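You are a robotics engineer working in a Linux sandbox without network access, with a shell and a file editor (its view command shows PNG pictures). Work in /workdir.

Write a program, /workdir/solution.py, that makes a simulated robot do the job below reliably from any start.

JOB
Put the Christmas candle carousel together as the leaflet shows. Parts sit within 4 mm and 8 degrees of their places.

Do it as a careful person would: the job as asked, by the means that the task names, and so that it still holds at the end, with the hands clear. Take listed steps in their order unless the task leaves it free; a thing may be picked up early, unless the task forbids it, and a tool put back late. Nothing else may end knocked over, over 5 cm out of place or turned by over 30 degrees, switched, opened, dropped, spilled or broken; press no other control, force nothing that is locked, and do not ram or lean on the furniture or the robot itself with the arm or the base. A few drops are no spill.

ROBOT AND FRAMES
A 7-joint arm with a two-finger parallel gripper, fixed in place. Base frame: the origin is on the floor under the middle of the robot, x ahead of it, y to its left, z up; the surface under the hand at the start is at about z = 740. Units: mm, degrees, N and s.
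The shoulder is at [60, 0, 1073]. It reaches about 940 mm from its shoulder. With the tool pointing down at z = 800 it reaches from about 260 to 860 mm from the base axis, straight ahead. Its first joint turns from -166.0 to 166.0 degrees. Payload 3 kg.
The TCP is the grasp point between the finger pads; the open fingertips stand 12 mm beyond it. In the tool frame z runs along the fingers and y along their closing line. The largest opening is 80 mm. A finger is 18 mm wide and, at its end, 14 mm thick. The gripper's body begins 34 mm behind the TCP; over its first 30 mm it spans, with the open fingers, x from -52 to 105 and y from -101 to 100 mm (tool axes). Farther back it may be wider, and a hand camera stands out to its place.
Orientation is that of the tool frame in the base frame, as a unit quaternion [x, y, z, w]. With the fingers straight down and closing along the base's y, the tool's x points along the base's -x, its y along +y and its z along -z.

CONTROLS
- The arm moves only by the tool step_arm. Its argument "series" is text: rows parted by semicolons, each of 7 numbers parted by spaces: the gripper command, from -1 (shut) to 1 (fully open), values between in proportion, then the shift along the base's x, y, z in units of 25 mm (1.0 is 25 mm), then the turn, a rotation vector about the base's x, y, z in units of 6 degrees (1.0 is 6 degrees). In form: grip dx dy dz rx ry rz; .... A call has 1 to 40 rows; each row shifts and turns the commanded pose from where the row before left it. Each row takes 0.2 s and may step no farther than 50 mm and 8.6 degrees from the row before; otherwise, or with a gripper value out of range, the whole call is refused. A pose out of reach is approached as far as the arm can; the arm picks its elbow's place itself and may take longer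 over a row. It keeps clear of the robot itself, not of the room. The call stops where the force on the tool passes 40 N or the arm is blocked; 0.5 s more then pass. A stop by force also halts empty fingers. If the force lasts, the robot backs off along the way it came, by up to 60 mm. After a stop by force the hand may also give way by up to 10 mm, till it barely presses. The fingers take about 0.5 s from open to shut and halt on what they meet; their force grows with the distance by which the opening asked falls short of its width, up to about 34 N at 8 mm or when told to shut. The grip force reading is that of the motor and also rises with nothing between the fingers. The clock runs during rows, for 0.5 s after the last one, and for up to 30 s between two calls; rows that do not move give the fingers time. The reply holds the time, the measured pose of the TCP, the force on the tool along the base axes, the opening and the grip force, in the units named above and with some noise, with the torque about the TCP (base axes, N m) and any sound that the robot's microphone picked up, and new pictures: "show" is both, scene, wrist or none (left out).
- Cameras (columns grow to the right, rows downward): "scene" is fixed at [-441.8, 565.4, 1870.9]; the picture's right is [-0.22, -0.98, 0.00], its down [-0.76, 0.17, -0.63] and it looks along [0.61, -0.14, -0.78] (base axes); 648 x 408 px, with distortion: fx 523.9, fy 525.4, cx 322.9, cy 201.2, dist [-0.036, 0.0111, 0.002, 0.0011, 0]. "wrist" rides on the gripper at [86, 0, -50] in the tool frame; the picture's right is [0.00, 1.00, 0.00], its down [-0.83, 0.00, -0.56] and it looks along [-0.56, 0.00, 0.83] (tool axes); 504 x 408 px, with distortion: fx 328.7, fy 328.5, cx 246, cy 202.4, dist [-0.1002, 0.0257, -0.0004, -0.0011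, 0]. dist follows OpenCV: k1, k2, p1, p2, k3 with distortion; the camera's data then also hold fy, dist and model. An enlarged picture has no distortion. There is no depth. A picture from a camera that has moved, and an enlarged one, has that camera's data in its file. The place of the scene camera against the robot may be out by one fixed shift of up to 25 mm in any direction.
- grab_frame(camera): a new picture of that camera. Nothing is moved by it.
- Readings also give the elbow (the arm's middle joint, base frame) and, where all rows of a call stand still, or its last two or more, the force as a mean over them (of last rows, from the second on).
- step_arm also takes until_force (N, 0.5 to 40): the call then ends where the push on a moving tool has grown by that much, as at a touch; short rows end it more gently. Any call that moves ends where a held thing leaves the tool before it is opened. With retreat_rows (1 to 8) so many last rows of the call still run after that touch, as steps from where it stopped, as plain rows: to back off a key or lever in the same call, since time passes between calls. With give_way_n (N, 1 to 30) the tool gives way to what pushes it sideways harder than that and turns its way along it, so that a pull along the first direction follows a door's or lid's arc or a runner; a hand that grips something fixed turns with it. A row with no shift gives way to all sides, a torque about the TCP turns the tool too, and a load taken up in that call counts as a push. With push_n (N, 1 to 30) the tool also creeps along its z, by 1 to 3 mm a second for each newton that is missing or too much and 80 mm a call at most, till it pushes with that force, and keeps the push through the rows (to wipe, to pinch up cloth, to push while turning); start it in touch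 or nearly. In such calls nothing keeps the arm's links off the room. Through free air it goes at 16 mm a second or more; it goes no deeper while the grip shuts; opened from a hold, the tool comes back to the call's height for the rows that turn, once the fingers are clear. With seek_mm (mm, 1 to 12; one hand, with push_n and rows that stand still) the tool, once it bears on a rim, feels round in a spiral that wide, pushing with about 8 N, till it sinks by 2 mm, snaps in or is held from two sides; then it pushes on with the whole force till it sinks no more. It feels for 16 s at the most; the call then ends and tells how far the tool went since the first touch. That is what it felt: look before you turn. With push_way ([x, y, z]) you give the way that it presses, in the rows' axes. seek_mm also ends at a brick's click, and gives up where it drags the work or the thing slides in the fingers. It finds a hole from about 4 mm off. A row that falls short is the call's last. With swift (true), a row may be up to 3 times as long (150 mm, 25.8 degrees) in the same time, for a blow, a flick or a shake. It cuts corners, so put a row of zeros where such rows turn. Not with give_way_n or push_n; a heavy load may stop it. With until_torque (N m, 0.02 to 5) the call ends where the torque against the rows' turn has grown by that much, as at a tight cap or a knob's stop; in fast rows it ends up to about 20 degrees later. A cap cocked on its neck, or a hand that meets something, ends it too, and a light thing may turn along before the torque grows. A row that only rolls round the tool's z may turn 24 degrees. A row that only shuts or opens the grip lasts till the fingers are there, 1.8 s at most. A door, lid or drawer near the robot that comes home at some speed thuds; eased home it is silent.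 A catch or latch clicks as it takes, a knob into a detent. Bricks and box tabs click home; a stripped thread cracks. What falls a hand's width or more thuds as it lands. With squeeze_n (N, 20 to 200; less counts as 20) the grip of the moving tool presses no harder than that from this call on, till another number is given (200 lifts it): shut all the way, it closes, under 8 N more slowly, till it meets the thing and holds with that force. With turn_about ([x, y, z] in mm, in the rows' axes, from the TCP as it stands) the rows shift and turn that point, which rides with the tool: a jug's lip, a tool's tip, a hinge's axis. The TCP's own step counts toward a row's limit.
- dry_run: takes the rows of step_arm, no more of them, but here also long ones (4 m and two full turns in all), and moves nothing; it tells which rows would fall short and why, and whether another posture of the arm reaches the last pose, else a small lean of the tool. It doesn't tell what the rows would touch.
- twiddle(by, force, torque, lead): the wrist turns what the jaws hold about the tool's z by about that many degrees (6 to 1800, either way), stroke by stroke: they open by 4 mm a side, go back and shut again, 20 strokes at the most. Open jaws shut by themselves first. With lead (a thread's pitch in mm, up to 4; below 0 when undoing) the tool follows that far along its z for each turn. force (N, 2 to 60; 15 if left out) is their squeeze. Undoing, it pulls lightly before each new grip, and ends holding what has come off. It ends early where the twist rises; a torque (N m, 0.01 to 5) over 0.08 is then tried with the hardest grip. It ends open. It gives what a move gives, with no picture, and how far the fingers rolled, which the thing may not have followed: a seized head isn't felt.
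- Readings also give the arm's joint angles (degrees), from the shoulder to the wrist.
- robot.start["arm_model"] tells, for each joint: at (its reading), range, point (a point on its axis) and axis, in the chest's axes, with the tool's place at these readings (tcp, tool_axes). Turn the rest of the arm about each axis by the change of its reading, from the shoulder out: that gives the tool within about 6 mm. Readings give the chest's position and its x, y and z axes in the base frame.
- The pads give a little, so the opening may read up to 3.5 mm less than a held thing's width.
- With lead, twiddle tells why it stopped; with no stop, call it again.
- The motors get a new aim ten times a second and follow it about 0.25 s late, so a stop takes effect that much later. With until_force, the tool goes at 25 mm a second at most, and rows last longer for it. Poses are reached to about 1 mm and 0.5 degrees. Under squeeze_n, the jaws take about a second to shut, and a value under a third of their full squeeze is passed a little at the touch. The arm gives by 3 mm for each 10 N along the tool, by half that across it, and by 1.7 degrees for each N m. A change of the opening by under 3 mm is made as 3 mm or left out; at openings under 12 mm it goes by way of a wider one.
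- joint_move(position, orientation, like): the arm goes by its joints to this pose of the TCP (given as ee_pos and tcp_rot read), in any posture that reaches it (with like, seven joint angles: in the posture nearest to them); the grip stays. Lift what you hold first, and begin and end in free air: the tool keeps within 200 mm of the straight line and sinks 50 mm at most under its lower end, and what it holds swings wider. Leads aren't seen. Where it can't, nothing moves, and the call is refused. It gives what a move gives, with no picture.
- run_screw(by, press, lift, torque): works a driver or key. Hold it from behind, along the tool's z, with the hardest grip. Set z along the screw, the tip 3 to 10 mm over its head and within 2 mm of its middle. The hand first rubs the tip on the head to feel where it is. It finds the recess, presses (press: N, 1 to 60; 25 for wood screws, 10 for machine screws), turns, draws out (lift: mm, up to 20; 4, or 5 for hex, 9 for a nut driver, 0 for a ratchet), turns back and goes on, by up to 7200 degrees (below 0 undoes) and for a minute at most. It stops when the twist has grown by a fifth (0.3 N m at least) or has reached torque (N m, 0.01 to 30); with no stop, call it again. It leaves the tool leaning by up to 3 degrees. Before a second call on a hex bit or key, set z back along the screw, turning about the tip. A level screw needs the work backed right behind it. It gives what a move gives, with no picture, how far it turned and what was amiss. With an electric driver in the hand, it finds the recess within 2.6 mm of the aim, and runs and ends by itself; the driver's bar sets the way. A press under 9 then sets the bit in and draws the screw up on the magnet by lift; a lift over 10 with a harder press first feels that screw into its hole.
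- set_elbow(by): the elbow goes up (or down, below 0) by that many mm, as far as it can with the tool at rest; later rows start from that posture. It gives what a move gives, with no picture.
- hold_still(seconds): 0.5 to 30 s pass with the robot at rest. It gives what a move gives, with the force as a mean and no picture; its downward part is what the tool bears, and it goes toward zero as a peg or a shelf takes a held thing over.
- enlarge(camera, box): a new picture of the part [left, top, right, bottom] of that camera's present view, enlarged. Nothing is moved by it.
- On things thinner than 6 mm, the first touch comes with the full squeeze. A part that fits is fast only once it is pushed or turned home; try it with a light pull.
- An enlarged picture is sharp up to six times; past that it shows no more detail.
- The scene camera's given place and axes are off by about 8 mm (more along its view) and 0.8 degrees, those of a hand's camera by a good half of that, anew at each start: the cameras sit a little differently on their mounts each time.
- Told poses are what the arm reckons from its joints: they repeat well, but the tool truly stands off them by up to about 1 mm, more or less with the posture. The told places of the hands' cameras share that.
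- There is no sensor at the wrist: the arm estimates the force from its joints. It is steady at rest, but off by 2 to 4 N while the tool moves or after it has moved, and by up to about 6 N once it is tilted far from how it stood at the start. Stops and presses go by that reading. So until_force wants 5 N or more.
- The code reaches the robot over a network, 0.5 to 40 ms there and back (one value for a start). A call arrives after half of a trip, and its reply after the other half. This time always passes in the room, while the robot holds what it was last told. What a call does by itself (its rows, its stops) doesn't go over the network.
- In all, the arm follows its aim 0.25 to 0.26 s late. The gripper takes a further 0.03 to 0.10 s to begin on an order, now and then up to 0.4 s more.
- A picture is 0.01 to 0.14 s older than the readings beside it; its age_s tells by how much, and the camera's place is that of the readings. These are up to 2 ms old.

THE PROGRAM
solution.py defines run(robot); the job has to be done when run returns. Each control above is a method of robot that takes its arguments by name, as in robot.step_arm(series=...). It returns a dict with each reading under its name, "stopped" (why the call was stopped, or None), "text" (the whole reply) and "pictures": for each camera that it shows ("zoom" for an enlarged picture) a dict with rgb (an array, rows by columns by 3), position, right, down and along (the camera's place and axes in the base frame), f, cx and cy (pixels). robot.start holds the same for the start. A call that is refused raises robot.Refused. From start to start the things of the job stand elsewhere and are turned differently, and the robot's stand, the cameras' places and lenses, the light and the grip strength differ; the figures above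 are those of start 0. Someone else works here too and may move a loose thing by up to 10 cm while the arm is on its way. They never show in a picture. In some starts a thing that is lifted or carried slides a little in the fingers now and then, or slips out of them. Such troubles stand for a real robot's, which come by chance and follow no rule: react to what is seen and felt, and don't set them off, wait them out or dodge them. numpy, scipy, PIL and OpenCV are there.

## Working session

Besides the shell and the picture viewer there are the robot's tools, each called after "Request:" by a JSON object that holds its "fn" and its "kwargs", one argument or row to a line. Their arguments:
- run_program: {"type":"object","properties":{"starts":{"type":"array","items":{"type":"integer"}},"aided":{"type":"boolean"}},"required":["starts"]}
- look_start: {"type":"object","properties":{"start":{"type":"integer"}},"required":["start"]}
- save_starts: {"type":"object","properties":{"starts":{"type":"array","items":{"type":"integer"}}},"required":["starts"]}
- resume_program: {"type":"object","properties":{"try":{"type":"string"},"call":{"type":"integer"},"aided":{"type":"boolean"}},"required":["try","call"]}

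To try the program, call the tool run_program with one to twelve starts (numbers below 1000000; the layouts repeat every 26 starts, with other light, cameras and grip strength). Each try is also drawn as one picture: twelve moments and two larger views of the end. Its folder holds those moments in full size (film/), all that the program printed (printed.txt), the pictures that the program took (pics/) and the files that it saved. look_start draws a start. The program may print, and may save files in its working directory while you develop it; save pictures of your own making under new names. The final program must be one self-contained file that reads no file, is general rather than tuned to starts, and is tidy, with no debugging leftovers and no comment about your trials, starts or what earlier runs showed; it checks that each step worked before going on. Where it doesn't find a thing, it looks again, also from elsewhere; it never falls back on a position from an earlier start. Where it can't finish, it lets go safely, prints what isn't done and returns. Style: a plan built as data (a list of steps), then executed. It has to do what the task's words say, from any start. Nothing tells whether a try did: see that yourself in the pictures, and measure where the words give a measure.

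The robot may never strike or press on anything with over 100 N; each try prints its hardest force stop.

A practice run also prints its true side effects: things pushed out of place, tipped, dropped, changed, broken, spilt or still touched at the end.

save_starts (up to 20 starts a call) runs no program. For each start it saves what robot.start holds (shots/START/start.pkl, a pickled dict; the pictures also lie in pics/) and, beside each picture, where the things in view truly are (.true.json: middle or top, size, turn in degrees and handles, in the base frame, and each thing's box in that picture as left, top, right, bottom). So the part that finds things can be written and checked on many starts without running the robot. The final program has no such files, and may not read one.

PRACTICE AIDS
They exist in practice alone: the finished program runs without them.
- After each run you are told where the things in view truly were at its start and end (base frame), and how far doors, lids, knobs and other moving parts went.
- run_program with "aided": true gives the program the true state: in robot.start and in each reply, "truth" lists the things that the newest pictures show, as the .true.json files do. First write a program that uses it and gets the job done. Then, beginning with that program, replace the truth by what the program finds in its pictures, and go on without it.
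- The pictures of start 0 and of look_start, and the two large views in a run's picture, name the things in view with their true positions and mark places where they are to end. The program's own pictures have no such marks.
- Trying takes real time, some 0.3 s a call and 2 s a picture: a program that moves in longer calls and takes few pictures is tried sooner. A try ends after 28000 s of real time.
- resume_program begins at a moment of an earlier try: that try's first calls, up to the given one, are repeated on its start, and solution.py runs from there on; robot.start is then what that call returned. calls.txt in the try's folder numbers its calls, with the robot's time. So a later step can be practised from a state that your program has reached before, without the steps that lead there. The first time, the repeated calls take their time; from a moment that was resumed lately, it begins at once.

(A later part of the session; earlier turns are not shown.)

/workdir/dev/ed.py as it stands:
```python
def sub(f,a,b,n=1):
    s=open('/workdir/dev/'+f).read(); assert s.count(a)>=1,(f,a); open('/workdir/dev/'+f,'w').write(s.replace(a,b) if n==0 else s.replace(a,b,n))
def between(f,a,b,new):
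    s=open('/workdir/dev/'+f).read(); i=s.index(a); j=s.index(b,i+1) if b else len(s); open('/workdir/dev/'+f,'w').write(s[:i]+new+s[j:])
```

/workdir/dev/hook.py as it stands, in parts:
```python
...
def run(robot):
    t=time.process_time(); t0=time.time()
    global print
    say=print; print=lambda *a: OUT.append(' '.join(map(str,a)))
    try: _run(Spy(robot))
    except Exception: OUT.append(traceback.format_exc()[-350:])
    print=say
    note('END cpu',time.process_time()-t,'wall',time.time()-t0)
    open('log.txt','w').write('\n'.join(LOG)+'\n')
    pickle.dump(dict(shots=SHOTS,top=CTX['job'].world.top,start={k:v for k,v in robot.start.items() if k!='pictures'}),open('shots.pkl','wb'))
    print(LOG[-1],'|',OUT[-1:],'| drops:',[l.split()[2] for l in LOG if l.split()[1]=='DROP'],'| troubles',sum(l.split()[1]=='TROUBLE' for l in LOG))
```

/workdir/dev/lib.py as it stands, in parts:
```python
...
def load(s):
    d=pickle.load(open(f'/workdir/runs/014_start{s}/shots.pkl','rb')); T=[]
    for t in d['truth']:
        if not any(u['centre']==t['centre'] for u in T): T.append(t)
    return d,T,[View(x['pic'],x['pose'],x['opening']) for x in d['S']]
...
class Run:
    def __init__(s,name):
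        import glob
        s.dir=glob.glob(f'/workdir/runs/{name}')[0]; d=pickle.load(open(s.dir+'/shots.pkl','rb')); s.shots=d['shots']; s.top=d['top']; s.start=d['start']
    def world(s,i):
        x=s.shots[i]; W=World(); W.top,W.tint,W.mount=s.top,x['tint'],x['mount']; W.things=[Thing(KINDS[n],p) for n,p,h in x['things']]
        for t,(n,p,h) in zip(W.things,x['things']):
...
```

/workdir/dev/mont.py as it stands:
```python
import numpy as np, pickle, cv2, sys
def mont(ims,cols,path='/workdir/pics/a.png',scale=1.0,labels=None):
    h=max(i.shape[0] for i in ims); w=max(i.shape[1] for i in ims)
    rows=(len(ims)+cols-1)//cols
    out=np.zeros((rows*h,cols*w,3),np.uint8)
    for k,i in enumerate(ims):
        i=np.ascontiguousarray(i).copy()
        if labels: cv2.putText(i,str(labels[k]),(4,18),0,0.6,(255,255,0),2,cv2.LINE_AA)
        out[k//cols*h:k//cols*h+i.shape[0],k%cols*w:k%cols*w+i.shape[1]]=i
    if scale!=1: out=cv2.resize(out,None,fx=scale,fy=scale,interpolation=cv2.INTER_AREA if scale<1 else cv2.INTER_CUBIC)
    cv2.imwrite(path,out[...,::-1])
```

View /workdir/pics/a.png

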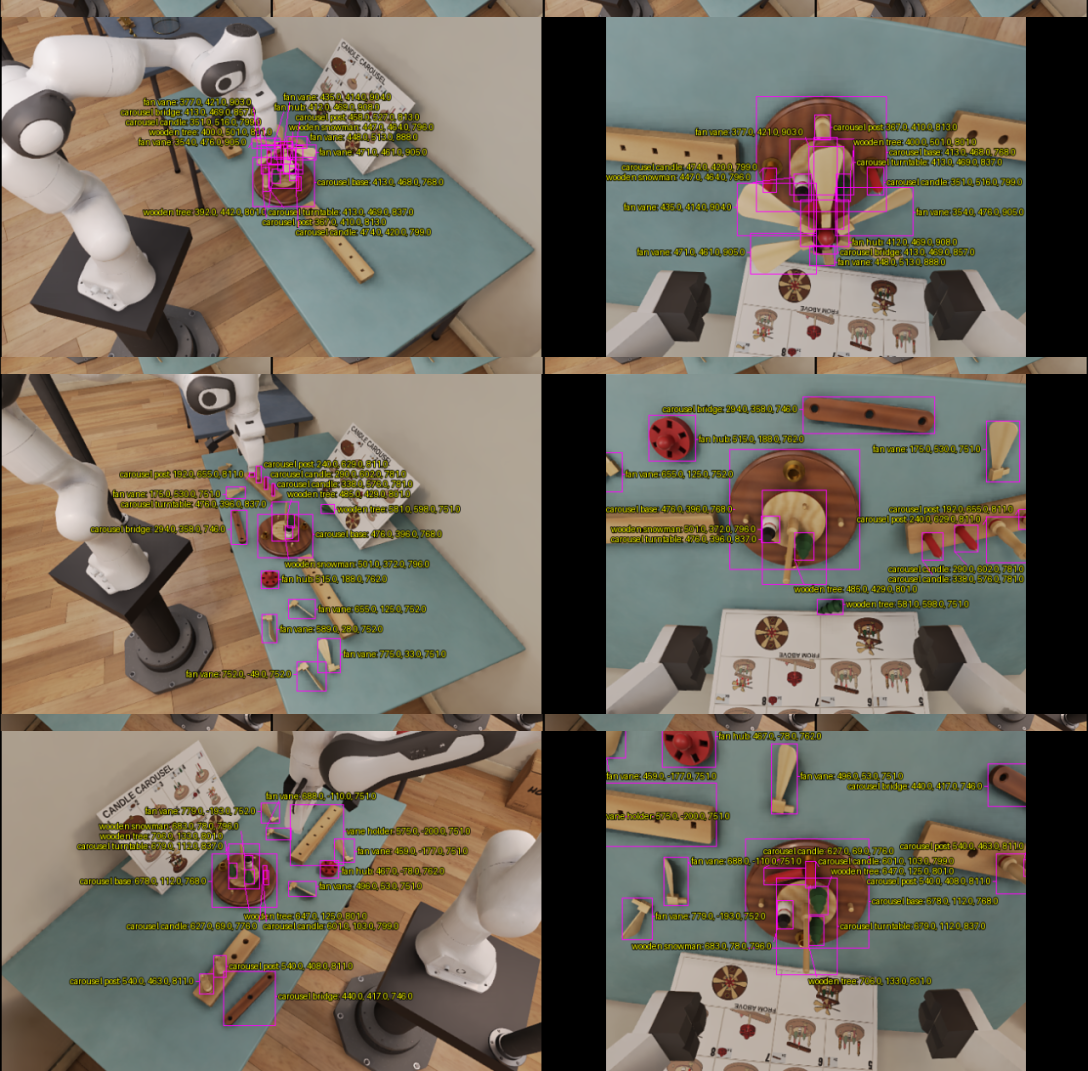

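```bash
cd /workdir/dev; cat > e1.py <<'E'
from ed import *
sub('hook.py',"""    pickle.dump(dict(shots=SHOTS,top=""","""    for k in range(0,min(len(SHOTS),320),80): pickle.dump(SHOTS[k:k+80],open(f'shots{k//80}.pkl','wb'))
    pickle.dump(dict(shots=[],top=""")
sub('lib.py',"s.start=d['start']\n","s.start=d['start']\n        for f in sorted(glob.glob(s.dir+'/shots?.pkl')): s.shots+=pickle.load(open(f,'rb'))\n")
E
python3 e1.py; cat > ins.py <<'E'
import glob,re,sys,numpy as np
from collections import defaultdict
D=defaultdict(list); odd=[]
for f in sorted(sum((glob.glob(f'/workdir/runs/{g}/log.txt') for g in sys.argv[1:]),[])):
    L=open(f).read().split('\n'); kind=None
    for i,l in enumerate(L):
        w=l.split()
        if len(w)>2 and w[1]=='move': kind=w[2]
        if len(w)>2 and w[1]=='inserted':
            m=re.findall(r'\[([^\]]*)\]',l); nud=np.array(m[0].split(),float); F=np.array(m[1].split(),float); r=float(w[2])
            seat=next((x.split()[2:4] for x in L[i+1:i+14] if ' seat ' in x and 'TROUBLE' not in x),['nan','nan'])
            D[kind].append((r,F[2],np.hypot(*F[:2]),np.abs(nud).max()>0,float(seat[0]),float(seat[1])))
            if kind=='vane' and (abs(r)>1.2 or nud.any()) : odd.append(f"{f.split('/')[3]}:{w[0]} r{r} n{nud} F{F} seat{seat}")
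for k,v in D.items():
    v=np.array(v); print(k,len(v),'res',np.percentile(v[:,0],[0,5,50,95,100]).round(1),'fz',np.percentile(v[:,1],[0,5,50,95,100]).round(1),'nudged',int(v[:,3].sum()),'seat',np.nanpercentile(v[:,4],[50,95,100]).round(1),np.nanpercentile(v[:,5],[50,95,100]).round(1))
print('\n'.join(odd[:40]))
E
python3 ins.py '024*' '025*' '026*'
```

```text
turntable 36 res [-1.1 -0.9 -0.4  0.   0.3] fz [-2.1 -1.   0.6  3.1  3.4] nudged 0 seat [0.5 1.  1.4] [0.2 0.5 0.6]
snowman 34 res [-0.6 -0.6  0.2  0.6  0.8] fz [-2.1 -1.2  0.6  2.4  5.1] nudged 0 seat [0.6 1.  1.1] [0.9 1.1 1.1]
tree 71 res [-0.6 -0.5  0.2  5.1 25.1] fz [-2.1 -1.4  0.4  2.8  4.9] nudged 5 seat [0.6 1.3 1.6] [0.4 0.8 0.9]
candle 71 res [-4.1 -2.5  0.4 10.5 27. ] fz [-2.  -1.2  0.8  7.8 11.5] nudged 7 seat [0.5 1.  1.1] [1.2 1.8 2. ]
post 69 res [-0.6 -0.4  0.3 24.9 25.2] fz [-2.7 -1.1  0.5  2.5  7.3] nudged 7 seat [0.7 1.3 1.5] [0.2 0.5 0.6]
bridge 29 res [-1.2 -0.9 -0.4  0.2  0.2] fz [-1.7 -1.4  0.9  2.   3.7] nudged 0 seat [0.7 0.9 1. ] [0.3 0.5 0.7]
hub 34 res [-0.6 -0.1  0.5 22.2 23.1] fz [-1.9 -0.9  0.5  7.7  8.9] nudged 6 seat [1.  1.2 1.2] [1.  1.5 1.7]
vane 186 res [-0.8 -0.3  0.2  3.3  6. ] fz [-2.7 -0.8  0.9  2.7  6.8] nudged 10 seat [0.6 1.6 7.9] [3.3 4.4 5.8]
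024_start40:647 r4.87 n[0. 0.] F[-0.4  1.4  2.1] seat['0.45', '2.09']
024_start40:653 r6.01 n[1.4 0. ] F[-0.6 -0.2  3.3] seat['0.45', '2.09']
024_start40:658 r-0.12 n[-1.4  0. ] F[-0.9  0.8  0.9] seat['0.45', '2.09']
024_start51:675 r3.81 n[0. 0.] F[0.3 1.  6.8] seat['0.67', '2.66']
024_start51:681 r4.36 n[1.4 0. ] F[ 0.  -1.   2.4] seat['0.67', '2.66']
024_start51:686 r-0.16 n[-1.4  0. ] F[0.5 0.  0.8] seat['0.67', '2.66']
025_start55:875 r3.49 n[0. 0.] F[-1.7 -0.3  6.7] seat['0.90', '3.13']
025_start55:880 r0.5 n[1.4 0. ] F[-0.2  1.2  1.3] seat['0.90', '3.13']
025_start56:983 r1.22 n[0. 0.] F[-1.2  1.7 -0.5] seat['0.32', '3.48']
026_start65:751 r2.05 n[0. 0.] F[-1.1 -0.7  3.8] seat['7.89', '5.82']
026_start66:704 r2.68 n[0. 0.] F[-0.3 -0.4  4.2] seat['nan', 'nan']
026_start72:708 r5.04 n[0. 0.] F[0.6 0.7 2.6] seat['nan', 'nan']
026_start72:714 r4.97 n[1.4 0. ] F[0.2 0.4 1. ] seat['nan', 'nan']
026_start72:720 r4.97 n[-1.4  0. ] F[ 0.3 -0.9  1.5] seat['nan', 'nan']
026_start72:726 r4.97 n[0.  1.4] F[0.2 1.6 2.6] seat['0.46', '2.98']
026_start72:732 r5.08 n[ 0.  -1.4] F[-0.4  1.3  0.9] seat['0.46', '2.98']
026_start72:737 r0.08 n[2.8 0. ] F[1.1 1.2 2.5] seat['0.46', '2.98']
```

```bash
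cd /workdir/runs; grep -E " inserted (1[1-9]|2[0-9])\." 02[456]*/log.txt | sed 's/.log.txt//' | cut -c1-120; cd ../dev; ./lg 026_start65 745 775 | cut -c1-130
```

```text
025_start57: 359   inserted 24.81 [0 0] [-1.7 -2.  -1. ] (491.0 414.4 872.6|-178.5 -0.4 -179.1)
025_start58: 224   inserted 25.14 [0 0] [ 0.6  0.5 -0.5] (308.9 403.6 827.3|-34.8 -24.4 -179.5)
025_start58: 379   inserted 25.18 [0 0] [-1.7 -0.2 -0.2] (294.1 466.8 872.5|-95.1 -0.5 -179.4)
025_start58: 384   inserted 25.12 [1.4 0. ] [-2.6 -1.2 -0.1] (294.7 466.7 872.4|-95.5 -0.4 -179.7)
025_start58: 389   inserted 25.12 [-1.4  0. ] [-0.7 -0.2 -0.2] (295.2 466.9 872.4|-96.2 0.2 179.8)
025_start58: 394   inserted 25.02 [0.  1.4] [-1.1 -0.9  1.2] (294.4 466.8 872.3|-96.2 0.2 179.8)
026_start65: 227   inserted 16.99 [0 0] [-3.1  0.5  4.2] (376.9 332.4 834.3|-136.3 4.4 178.6)
026_start65: 234   inserted 13.65 [1.4 0. ] [-0.2 -7.6 10. ] (373.7 334.4 833.0|-135.6 4.6 -179.8)
026_start65: 241   inserted 11.59 [-1.4  0. ] [ 0.8 -7.9  7.6] (371.6 333.7 832.8|-136.4 7.6 178.1)
026_start70: 404   inserted 23.09 [0 0] [-0.4 -1.6  8.9] (485.6 330.7 923.9|-161.2 -0.1 -179.9)
026_start70: 411   inserted 22.49 [1.4 0. ] [ 0.4 -1.8  6.1] (486.1 330.6 923.3|-160.9 -0.1 180.0)
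026_start70: 418   inserted 22.09 [-1.4  0. ] [ 0.3 -0.5  7.4] (484.5 328.8 922.9|-160.8 0.1 -179.6)
026_start70: 425   inserted 21.79 [0.  1.4] [ 0.  -1.3  6.9] (485.0 331.5 922.6|-161.0 0.0 -180.0)
026_start70: 432   inserted 21.19 [ 0.  -1.4] [ 0.8 -2.1  6.9] (485.2 328.4 922.0|-161.0 0.0 -180.0)
026_start70: 439   inserted 21.09 [2.8 0. ] [ 1.6 -2.6  6.5] (486.0 331.1 921.9|-160.3 -0.4 -179.9)
026_start70: 446   inserted 20.99 [-2.8  0. ] [ 0.  -1.2  8.4] (483.0 329.2 921.8|-161.1 0.5 -179.9)
026_start76: 292   inserted 27.05 [0 0] [ 0.6 -0.5 -0.8] (606.4 105.3 839.6|-174.2 0.5 -179.4)
 746   sight vane (440.0 374.6 950.3|-47.9 1.8 0.6) 0.56 198
 746   slid (0.9 0.1 -0.1|-0.3 3.2 0.5) 0.73
#135  749   sight vane (440.4 374.8 927.3|-47.7 0.1 -0.8) 0.64 195
#136  751   inserted 2.05 [0 0] [-1.1 -0.7  3.8] (440.9 375.8 937.1|-48.3 -3.0 -178.6)
#137  756 spin hub (426.6 390.9 885.0|11.9 -0.1 0.1) (424.1 390.8 885.0|15.8 1.3 1.8) [69.8 70.  25.5 25.3]
 756   sight hub (424.0 390.8 885.0|15.8 1.4 1.9) 0.70 1142
 756   sight vane (440.2 373.4 909.5|-43.5 8.0 1.5) 0.61 196
 756   seat 7.89 5.82
#138 #139 #140  766   sight vane (440.0 373.9 909.2|-43.7 9.1 1.8) 0.70 538
 766   seat 7.49 6.96
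 769 press 0.70
 770   seat 0.00 0.00
 770 move vane 32 7.14 (729.9 -140.1 745.5|15.7 -6.8 -80.0) tool (730.3 -138.0 755.0|-163.1 0.0 -180.0)
#141  775   sight vane (729.6 -140.0 745.9|15.6 -6.6 -79.9) 0.85 279
```

```bash
cd /workdir/dev; ./lg 026_start70 385 470 | grep -v "seat \|sight base" | cut -c1-130 | head -22; echo; ./lg 026_start65 205 252 | grep -v "seat " | cut -c1-130 | head -30; echo;  ./lg 026_start76 275 300 | grep -v "seat " | cut -c1-130
```

```text
 385   sight hub (486.7 328.8 947.2|21.5 0.0 0.2) 0.18 263
 385 TROUBLE something has been moved
 388   sight hub (526.1 473.1 1011.5|-48.7 6.1 -0.2) 0.22 265
#76  391   sight hub (581.5 390.0 1029.1|36.7 24.3 0.2) 0.17 270
#77  394   sight hub (676.2 344.4 1011.7|146.2 6.4 -0.8) 0.22 260
#78  394 follow (486.2 328.6 740.2|139.9 0.0 0.0) 0.60 2654
 397   sight hub (486.4 329.0 945.9|20.9 0.3 -0.1) 0.19 267
 400   sight hub (486.4 328.1 921.4|20.0 -0.2 1.0) 0.20 268
 402   stop in row 5:  [-0.2  0.2  0.6] [486.4 328.1 924.1]
 403   seek 23.29
 404   inserted 23.09 [0 0] [-0.4 -1.6  8.9] (485.6 330.7 923.9|-161.2 -0.1 -179.9)
 407   sight hub (484.4 326.6 916.3|22.0 -0.1 -0.0) 0.19 267
 409   stop in row 5:  [-0.5 -0.2 -0.8] [487.1 328.7 923.7]
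 410   seek 22.89
 411   inserted 22.49 [1.4 0. ] [ 0.4 -1.8  6.1] (486.1 330.6 923.3|-160.9 -0.1 180.0)
 414   sight hub (484.1 327.7 915.8|20.8 0.3 -0.6) 0.24 271
 416   stop in row 5:  [ 0.6 -0.5  0.9] [485.2 327.9 923.2]
 417   seek 22.59
 418   inserted 22.09 [-1.4  0. ] [ 0.3 -0.5  7.4] (484.5 328.8 922.9|-160.8 0.1 -179.6)
 421   sight hub (483.8 327.9 916.5|22.4 0.4 0.4) 0.24 266
 423   stop in row 5:  [0.1 0.3 0.6] [485.4 329.  922.8]
 424   seek 21.99

#41  206   sight candle (243.1 441.5 746.0|132.5 0.0 0.0) 0.82 94
 209   gripped 13.90 (242.9 441.5 794.6|-107.4 0.0 -179.8)
 212 DROP candle (242.6 441.1 770.7|72.5 0.0 0.0)
 215   sight candle (243.1 441.2 815.2|72.4 -0.0 -0.6) 0.66 67
#42  220   sight candle (372.6 330.9 814.2|44.5 0.6 -0.1) 0.65 66
#43  220   sight base (430.2 386.0 740.2|134.3 0.0 0.0) 0.70 873
 223   sight candle (374.1 331.3 789.1|44.4 0.0 -0.5) 0.57 68
 223   slid (-3.9 -1.0 -4.3|-0.3 4.1 -1.6) 0.75
#44  223   sight base (430.3 386.1 740.2|134.2 0.0 0.0) 0.69 911
 225   stop in row 2:  [-1.4 -0.1  4.1] [374.6 331.8 837. ]
 226   seek 19.69
 227   inserted 16.99 [0 0] [-3.1  0.5  4.2] (376.9 332.4 834.3|-136.3 4.4 178.6)
 230   sight candle (372.4 329.4 783.5|45.1 1.3 0.7) 0.81 76
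#45  230   sight base (429.9 386.0 740.2|134.3 0.0 0.0) 0.71 910
 232   stop in row 2:  [-3.2 -0.5  0.5] [374.7 331.6 834.1]
 233   seek 14.75
 234   inserted 13.65 [1.4 0. ] [-0.2 -7.6 10. ] (373.7 334.4 833.0|-135.6 4.6 -179.8)
 237   sight candle (372.7 332.2 787.2|46.0 -0.6 -1.0) 0.64 75
 237   slid (-3.2 -1.0 -3.8|-0.9 3.5 -1.0) 0.81
#46  237   sight base (429.4 386.3 740.2|133.7 0.0 0.0) 0.70 908
 239   stop in row 5:  [ 0.5 -0.5 -0.5] [372.9 331.5 832.9]
 240   seek 11.69
 241   inserted 11.59 [-1.4  0. ] [ 0.8 -7.9  7.6] (371.6 333.7 832.8|-136.4 7.6 178.1)
 244   sight candle (371.1 332.7 784.9|45.1 0.5 -0.6) 0.66 92
 244   slid (-3.0 -1.0 -1.7|-1.0 3.2 -1.4) 0.72
#47  244   sight base (428.1 386.7 740.2|133.2 0.0 0.0) 0.70 908
 246   stop in row 4:  [1.1 0.7 1.3] [369.7 334.3 832.6]
 247   seek 9.68
 248   inserted 9.48 [0.  1.4] [ 2.4 -5.4  4.9] (367.6 335.5 832.4|-133.4 10.9 176.4)
 251   sight candle (367.9 336.0 785.7|42.8 0.4 1.4) 0.64 96

#53  275   sight candle (540.5 350.7 746.0|90.1 0.0 0.0) 0.75 93
 278   gripped 13.90 (540.5 350.4 794.2|120.2 0.2 -180.0)
 282   sight candle (540.9 350.2 814.1|-60.1 -0.4 0.4) 0.74 98
#54  287   sight candle (605.2 105.2 815.2|6.2 0.7 -0.1) 0.73 94
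#55  287   sight base (683.7 113.1 739.8|96.0 0.0 0.0) 0.69 853
 290   sight candle (606.8 105.9 791.5|6.3 -0.1 -0.1) 0.76 91
#56  290   sight base (683.6 112.9 739.8|96.0 0.0 0.0) 0.69 899
 291   stop in row 2:  [ 0.1 -0.2 -0.9] [607.5 106.  839.8]
 292   inserted 27.05 [0 0] [ 0.6 -0.5 -0.8] (606.4 105.3 839.6|-174.2 0.5 -179.4)
 295   sight candle (606.0 104.9 788.6|5.9 0.2 -0.2) 0.80 92
#57  295   sight base (683.5 113.2 739.8|96.0 0.0 0.0) 0.69 907
 297   stop in row 4:  [-1.1 -1.2  2.9] [607.7 105.7 824.9]
 298   seek 12.25
 299   inserted -1.75 [1.4 0. ] [-3.5  0.9  5.6] (605.4 103.9 810.8|-173.2 0.4 -179.7)
```

```bash
cd /workdir; ls; ls dev; wc -l dev/p*.py dev/hook.py
```

```text
dev
pics
runs
shots
solution.py
start0
ba.py
build.py
c_fit.py
c_test.py
cal1.pkl
col.py
d1.txt
d2.txt
dry.py
e1.py
ed.py
f_test.py
g0.py
hook.py
ins.py
k_test.py
lay.py
lg
lib.py
m_base.py
m_hand.py
m_parts.py
mont.py
mounts.pkl
old1
old2
old3
old4
p0_head.py
p1_shapes.py
p2_see.py
p3_arm.py
p4_world.py
p5_plan.py
p6_job.py
p_test.py
pin.py
pl.py
r_fit.py
reg.py
rest.py
s_t.py
slips.py
sol_020.py
st.py
t.py
t1.py
t2.py
t3.py
t4.py
t5.py
t6.py
t7.py
t8.py
t9.py
tr
v_fit.py
v_fit2.py
v_items.pkl
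v_t3.py
v_test.py
w0.pkl
w10.pkl
w12.pkl
w17.pkl
w22.pkl
w24.pkl
w3.pkl
w5.pkl
x0.py
   88 dev/p0_head.py
  152 dev/p1_shapes.py
  169 dev/p2_see.py
  139 dev/p3_arm.py
  443 dev/p4_world.py
  346 dev/p5_plan.py
  460 dev/p6_job.py
   27 dev/p_test.py
   15 dev/pin.py
   14 dev/pl.py
   63 dev/hook.py
 1916 total
```

```bash
cd /workdir/dev; cat p0_head.py p1_shapes.py
```

```text
"""Puts the Christmas candle carousel together in the order of its leaflet.

Lengths are in mm and angles in degrees; a pose is a 4 x 4 matrix in the robot's base frame.
"""
from collections import namedtuple
from itertools import product

import cv2
import numpy as np
from scipy.spatial import cKDTree
from scipy.spatial.transform import Rotation

TABLE = 740.0
X, Y, Z = np.eye(3)
EYE = np.eye(4)


class Trouble(Exception):
    """A move or a check did not turn out as planned; `place` is where to look for the reason."""

    def __init__(self, text, place=None):
        super().__init__(text)
        self.place = place


# ---------------------------------------------------------------- poses

def unit(v):
    return v / np.maximum(np.linalg.norm(v, axis=-1, keepdims=True), 1e-9)


def frame(position=(0, 0, 0), axes=np.eye(3)):
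    pose = np.eye(4)
    pose[:3, :3], pose[:3, 3] = axes, position
    return pose


def shift(x=0., y=0., z=0.):
    return frame((x, y, z))


def turn(axis, degrees):
    return frame(axes=Rotation.from_rotvec(axis * degrees, degrees=True).as_matrix())


def twist(v):
    """The pose for a shift v[:3] and a rotation vector v[3:6]."""
    return frame(v[:3], Rotation.from_rotvec(v[3:6], degrees=True).as_matrix())


def squared(pose):
    """The pose with the rounding errors of its axes taken out."""
    return frame(pose[:3, 3], Rotation.from_matrix(pose[:3, :3]).as_matrix())


def inverse(pose):
    return frame(-pose[:3, :3].T @ pose[:3, 3], pose[:3, :3].T)


def apply(pose, points):
    return np.asarray(points, float) @ pose[:3, :3].T + pose[:3, 3]


def rotation_between(a, b):
    return Rotation.from_matrix(b[:3, :3] @ a[:3, :3].T).as_rotvec(degrees=True)


def angle_between(a, b):
    return np.linalg.norm(rotation_between(a, b))


def distance(a, b):
    return np.linalg.norm(a[:3, 3] - b[:3, 3])


def bearing(v):
    return np.degrees(np.arctan2(v[1], v[0]))


def lean(pose):
    """The angle between a pose's z axis and the vertical."""
    return np.degrees(np.arccos(np.clip(pose[2, 2], -1, 1)))


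def on_table(x, y, yaw=0.):
    return shift(x, y, TABLE) @ turn(Z, yaw)


# ---------------------------------------------------------------- shapes

def circle(radius, centre=(0, 0), start=0, end=360):
    count = int(np.clip(9 * np.sqrt(radius), 16, 96) * (end - start) / 360)
    angles = np.radians(np.linspace(start, end, count, endpoint=end - start < 360))
    return radius * np.c_[np.cos(angles), np.sin(angles)] + centre


def rectangle(x0, x1, y0, y1):
    return np.array([(x0, y0), (x1, y0), (x1, y1), (x0, y1)], float)


class Solid:
    """A stack of convex rings: sampled edges for fitting and convex pieces for covering."""

    def __init__(self, rings, pose=EYE):
        self.rings, self.pose = rings, pose
        rings = apply(pose, rings)
        up, count = pose[:3, 2], rings.shape[1]
        along, rise = np.roll(rings, -1, 1) - rings, np.diff(rings, axis=0)
        sides = unit(np.cross(along[:-1], rise))
        faces = np.concatenate([np.tile(-up, (1, count, 1)), sides, np.tile(up, (1, count, 1))])
        if len(rings) == 1:
            faces[0] = up
        start, run, one, other = (np.vstack([a.reshape(-1, 3), b.reshape(-1, 3)]) for a, b in (
            (rings, rings[:-1]), (along, rise),
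            (faces[:-1], sides), (faces[1:], np.roll(sides, 1, 1))))
        bend = (one * other).sum(1)
        crease = (bend < .8) | (bend > .99999) & (np.arange(len(bend)) < rings.size // 3)
        convex = (np.cross(other, one) * run).sum(1) > 0
        pieces = np.ceil(np.linalg.norm(run, axis=1) / 1.5).astype(int)
        edge = np.repeat(np.arange(len(run)), pieces)
        share = (np.arange(len(edge)) - (np.cumsum(pieces) - pieces)[edge] + .5) / pieces[edge]
        self.edges = np.c_[start[edge] + run[edge] * share[:, None], unit(run)[edge], one[edge], other[edge],
                           crease[edge], convex[edge], (np.linalg.norm(run, axis=1) / np.maximum(pieces, 1))[edge]]
        self.pieces = []
        for low, high, side in zip(rings, rings[1:], sides):
            if (high[0] - low[0]) @ up > .3:
                planes = np.r_[np.c_[side, (side * low).sum(1)], [[*up, high[0] @ up], [*-up, -low[0] @ up]]]
                self.pieces.append((np.vstack([low, high]), planes))
        rim = self.edges[np.isclose(self.edges[:, :3] @ up, rings[-1, 0] @ up), :3]
        middle = rim.mean(0)
        steps = np.linspace(0, 1, int(np.linalg.norm(rim - middle, axis=1).max() / 4) + 2)
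        self.lid = (middle + steps[:, None, None] * (rim - middle)).reshape(-1, 3)


def lathe(profile, x=0., y=0.):
    outline = circle(max(r for r, _ in profile))
    outline /= np.hypot(*outline[0])
    return Solid([np.c_[outline * r, np.full(len(outline), z)] for r, z in profile], shift(x, y))


def prism(outline, *levels, pose=EYE):
    """An outline drawn up between two levels; with one level, a mark such as a hole's rim."""
    return Solid([np.c_[outline, np.full(len(outline), z)] for z in levels], pose)


class Shape:
    """Several solids that move as one."""

    def __init__(self, *solids):
        self.solids = solids
        self.edges = np.vstack([solid.edges for solid in solids])
        self.pieces = [piece for solid in solids for piece in solid.pieces]
        self.corners = np.vstack([corners for corners, _ in self.pieces])
        self.breaks = np.cumsum([len(corners) for corners, _ in self.pieces])[:-1]
        self.centres = np.array([corners.mean(0) for corners, _ in self.pieces])
        self.radii = np.array([np.linalg.norm(c - c.mean(0), axis=1).max() for c, _ in self.pieces])
        self.size = np.ptp(self.corners, axis=0).max()
        self.middle = (self.corners.min(0) + self.corners.max(0)) / 2
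        skin = np.vstack([self.corners, self.edges[:, :3]] + [solid.lid for solid in solids])
        cells = np.floor(skin / max(3, self.size / 50)).astype(int)
        self.cloud = skin[np.unique(cells, axis=0, return_index=True)[1]]

    def contour(self, eye, spacing):
        """Points and directions of the outline and the creases that face the eye."""
        edges = self.edges
        sight = eye - edges[:, :3]
        one, other = (sight * edges[:, 6:9]).sum(1) > 0, (sight * edges[:, 9:12]).sum(1) > 0
        edges = edges[(one ^ other) & (edges[:, 13] > 0) | one & other & (edges[:, 12] > 0)]
        edges = edges[np.unique(np.cumsum(edges[:, 14]) // spacing, return_index=True)[1]]
        return edges[:, :3], edges[:, 3:6]

    def hides(self, points, eye):
        """Which of the points lie behind this shape, seen from the eye."""
        hidden = np.zeros(len(points), bool)
        centres = self.centres - eye
        near = (centres ** 2).sum(1) - (unit(points - eye) @ centres.T) ** 2 < self.radii ** 2
        for i in np.flatnonzero(near.any(0)):
            planes = self.pieces[i][1]
            slope = (points[near[:, i]] - eye) @ planes[:, :3].T
            cut = (planes[:, 3] - .15 - planes[:, :3] @ eye) / np.where(slope == 0, 1e-9, slope)
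            hidden[near[:, i]] |= np.where(slope < 0, cut, 0).max(1) < np.where(slope < 0, 1, cut).min(1, initial=1)
        return hidden

    def encloses(self, points, depth):
        """Which of the points lie that deep inside this shape."""
        return np.any([(points @ planes[:, :3].T < planes[:, 3] - depth).all(1) for _, planes in self.pieces], 0)

    def paint(self, size, project):
        """The silhouette as a mask; `project` takes the shape's points to pixels."""
        mask = np.zeros(size, np.uint8)
        pixels = np.clip(project(self.corners) * 8, -3e4, 3e4).round().astype(np.int32)
        for piece in np.split(pixels, self.breaks):
            cv2.fillConvexPoly(mask, cv2.convexHull(piece), 1, shift=3)
        return mask


def ball(radius, height, start, end):
    angles = np.radians(np.linspace(start, end, 5))
    return list(zip(radius * np.cos(angles), height + radius * np.sin(angles)))


BLADE = [(11, 5.3), (68.9, 18.9), (75, 17.85), (79.5, 14.2), (82, 8.6)]
BLADE_PITCH = 28.

FITTINGS = Shape(
    lathe([(10.2, 20), (10.2, 22), (2.5, 22), (2.5, 55.5), (1.5, 56.5)]),
    *(lathe([(4.2, 20), (4.2, 35), (3, 36.2)], x=x) for x in (-74, 74)),
    *(lathe([(16, 20), (16, 22.3), (10.5, 23), (10.5, 38)], y=y) for y in (-78, 78)),
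    *(prism(circle(8.6, (0, y)), 38) for y in (-78, 78)))
BASE = Shape(lathe([(104.6, 0), (104.6, 12), (99.8, 14), (98.8, 14), (98.8, 20)]), *FITTINGS.solids)
TURNTABLE = Shape(
    lathe([(50, 0), (50, 1.2), (50, 6.5), (50, 8), (8, 8), (8, 40), (4, 43), (4, 145.8), (2.8, 147)]),
    *(lathe([(3, 8), (3, 17), (2, 18)], *apply(turn(Z, a), (34, 0, 0))[:2]) for a in (60, 180, 300)))
TREE = Shape(lathe([(10, 0), (10, 10), (14.5, 10), (7.5, 27), (12, 27), (4.4, 43), (8, 43), (1, 58)]))
SNOWMAN = Shape(lathe([*ball(13.2, 10, -49, 45), (9.5, 21), *ball(9.7, 27.3, -18, 45),
                       (10.5, 35), (10.5, 37), (6.4, 37), (7, 49)]))
CANDLE = Shape(lathe([(7, 0), (7, 60), (1.3, 68)]))
POST = Shape(lathe([(11, 0), (11, 8), (11, 13), (11, 20), (7.3, 24), (9.3, 35.5), (8.9, 52), (7.05, 71),
                    (9.5, 76), (9.5, 90.5), (4, 90.5), (4, 102.8), (2.8, 104)]))
BRIDGE = Shape(
    prism(np.vstack([circle(14, (76, 0), -90, 90), circle(14, (-76, 0), 90, 270)]), 0, 12),
    *(prism(circle(r, (x, 0)), 12) for x, r in ((-74, 6.7), (0, 7.5), (74, 6.7))))
HUB = Shape(
    lathe([(29, 0), (29, 18), (8, 18), (8, 30), (9.5, 34), (8.2, 39.5), (2, 44.5)]),
    *(prism(rectangle(15.25, 26.75, -4.25, 4.25), 18, pose=turn(Z, a)) for a in range(0, 360, 60)))
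VANE = Shape(
    prism(rectangle(-6.3, 10.7, -4.85, 4.85), .25, 17.85),
    prism(rectangle(-4.25, 4.25, -2.8, 2.8), -13.7, .25),
    prism([(x, -y) for x, y in BLADE] + BLADE[::-1], -1.2, 1.2, pose=shift(z=10) @ turn(X, BLADE_PITCH)))
VANE_RACK = Shape(
    prism(np.vstack([circle(4, (151 * x, 21 * y), 90 * k, 90 * k + 90)
                     for k, (x, y) in enumerate([(1, 1), (-1, 1), (-1, -1), (1, -1)])]), 0, 22),
    *(prism(rectangle(-3, 3, -4.5, 4.5) + (52 * k - 130, 0), 22) for k in range(6)))
POST_RACK = Shape(prism(rectangle(-115, 115, -30, 30), 0, 18))
LEAFLET = Shape(prism(rectangle(-210, 210, 0, 297), -2, 0, pose=shift(z=5) @ turn(X, 60)),
                prism(rectangle(-210, 210, 2, 160), 0, 2))
FINGER = Shape(prism(rectangle(-9, 9, 0, 14), -7, 12.5),
               Solid([np.c_[rectangle(-11, 11, 10, 27), np.full(4, -34)], np.c_[rectangle(-9, 9, 2, 16), np.full(4, -7)]]))
```

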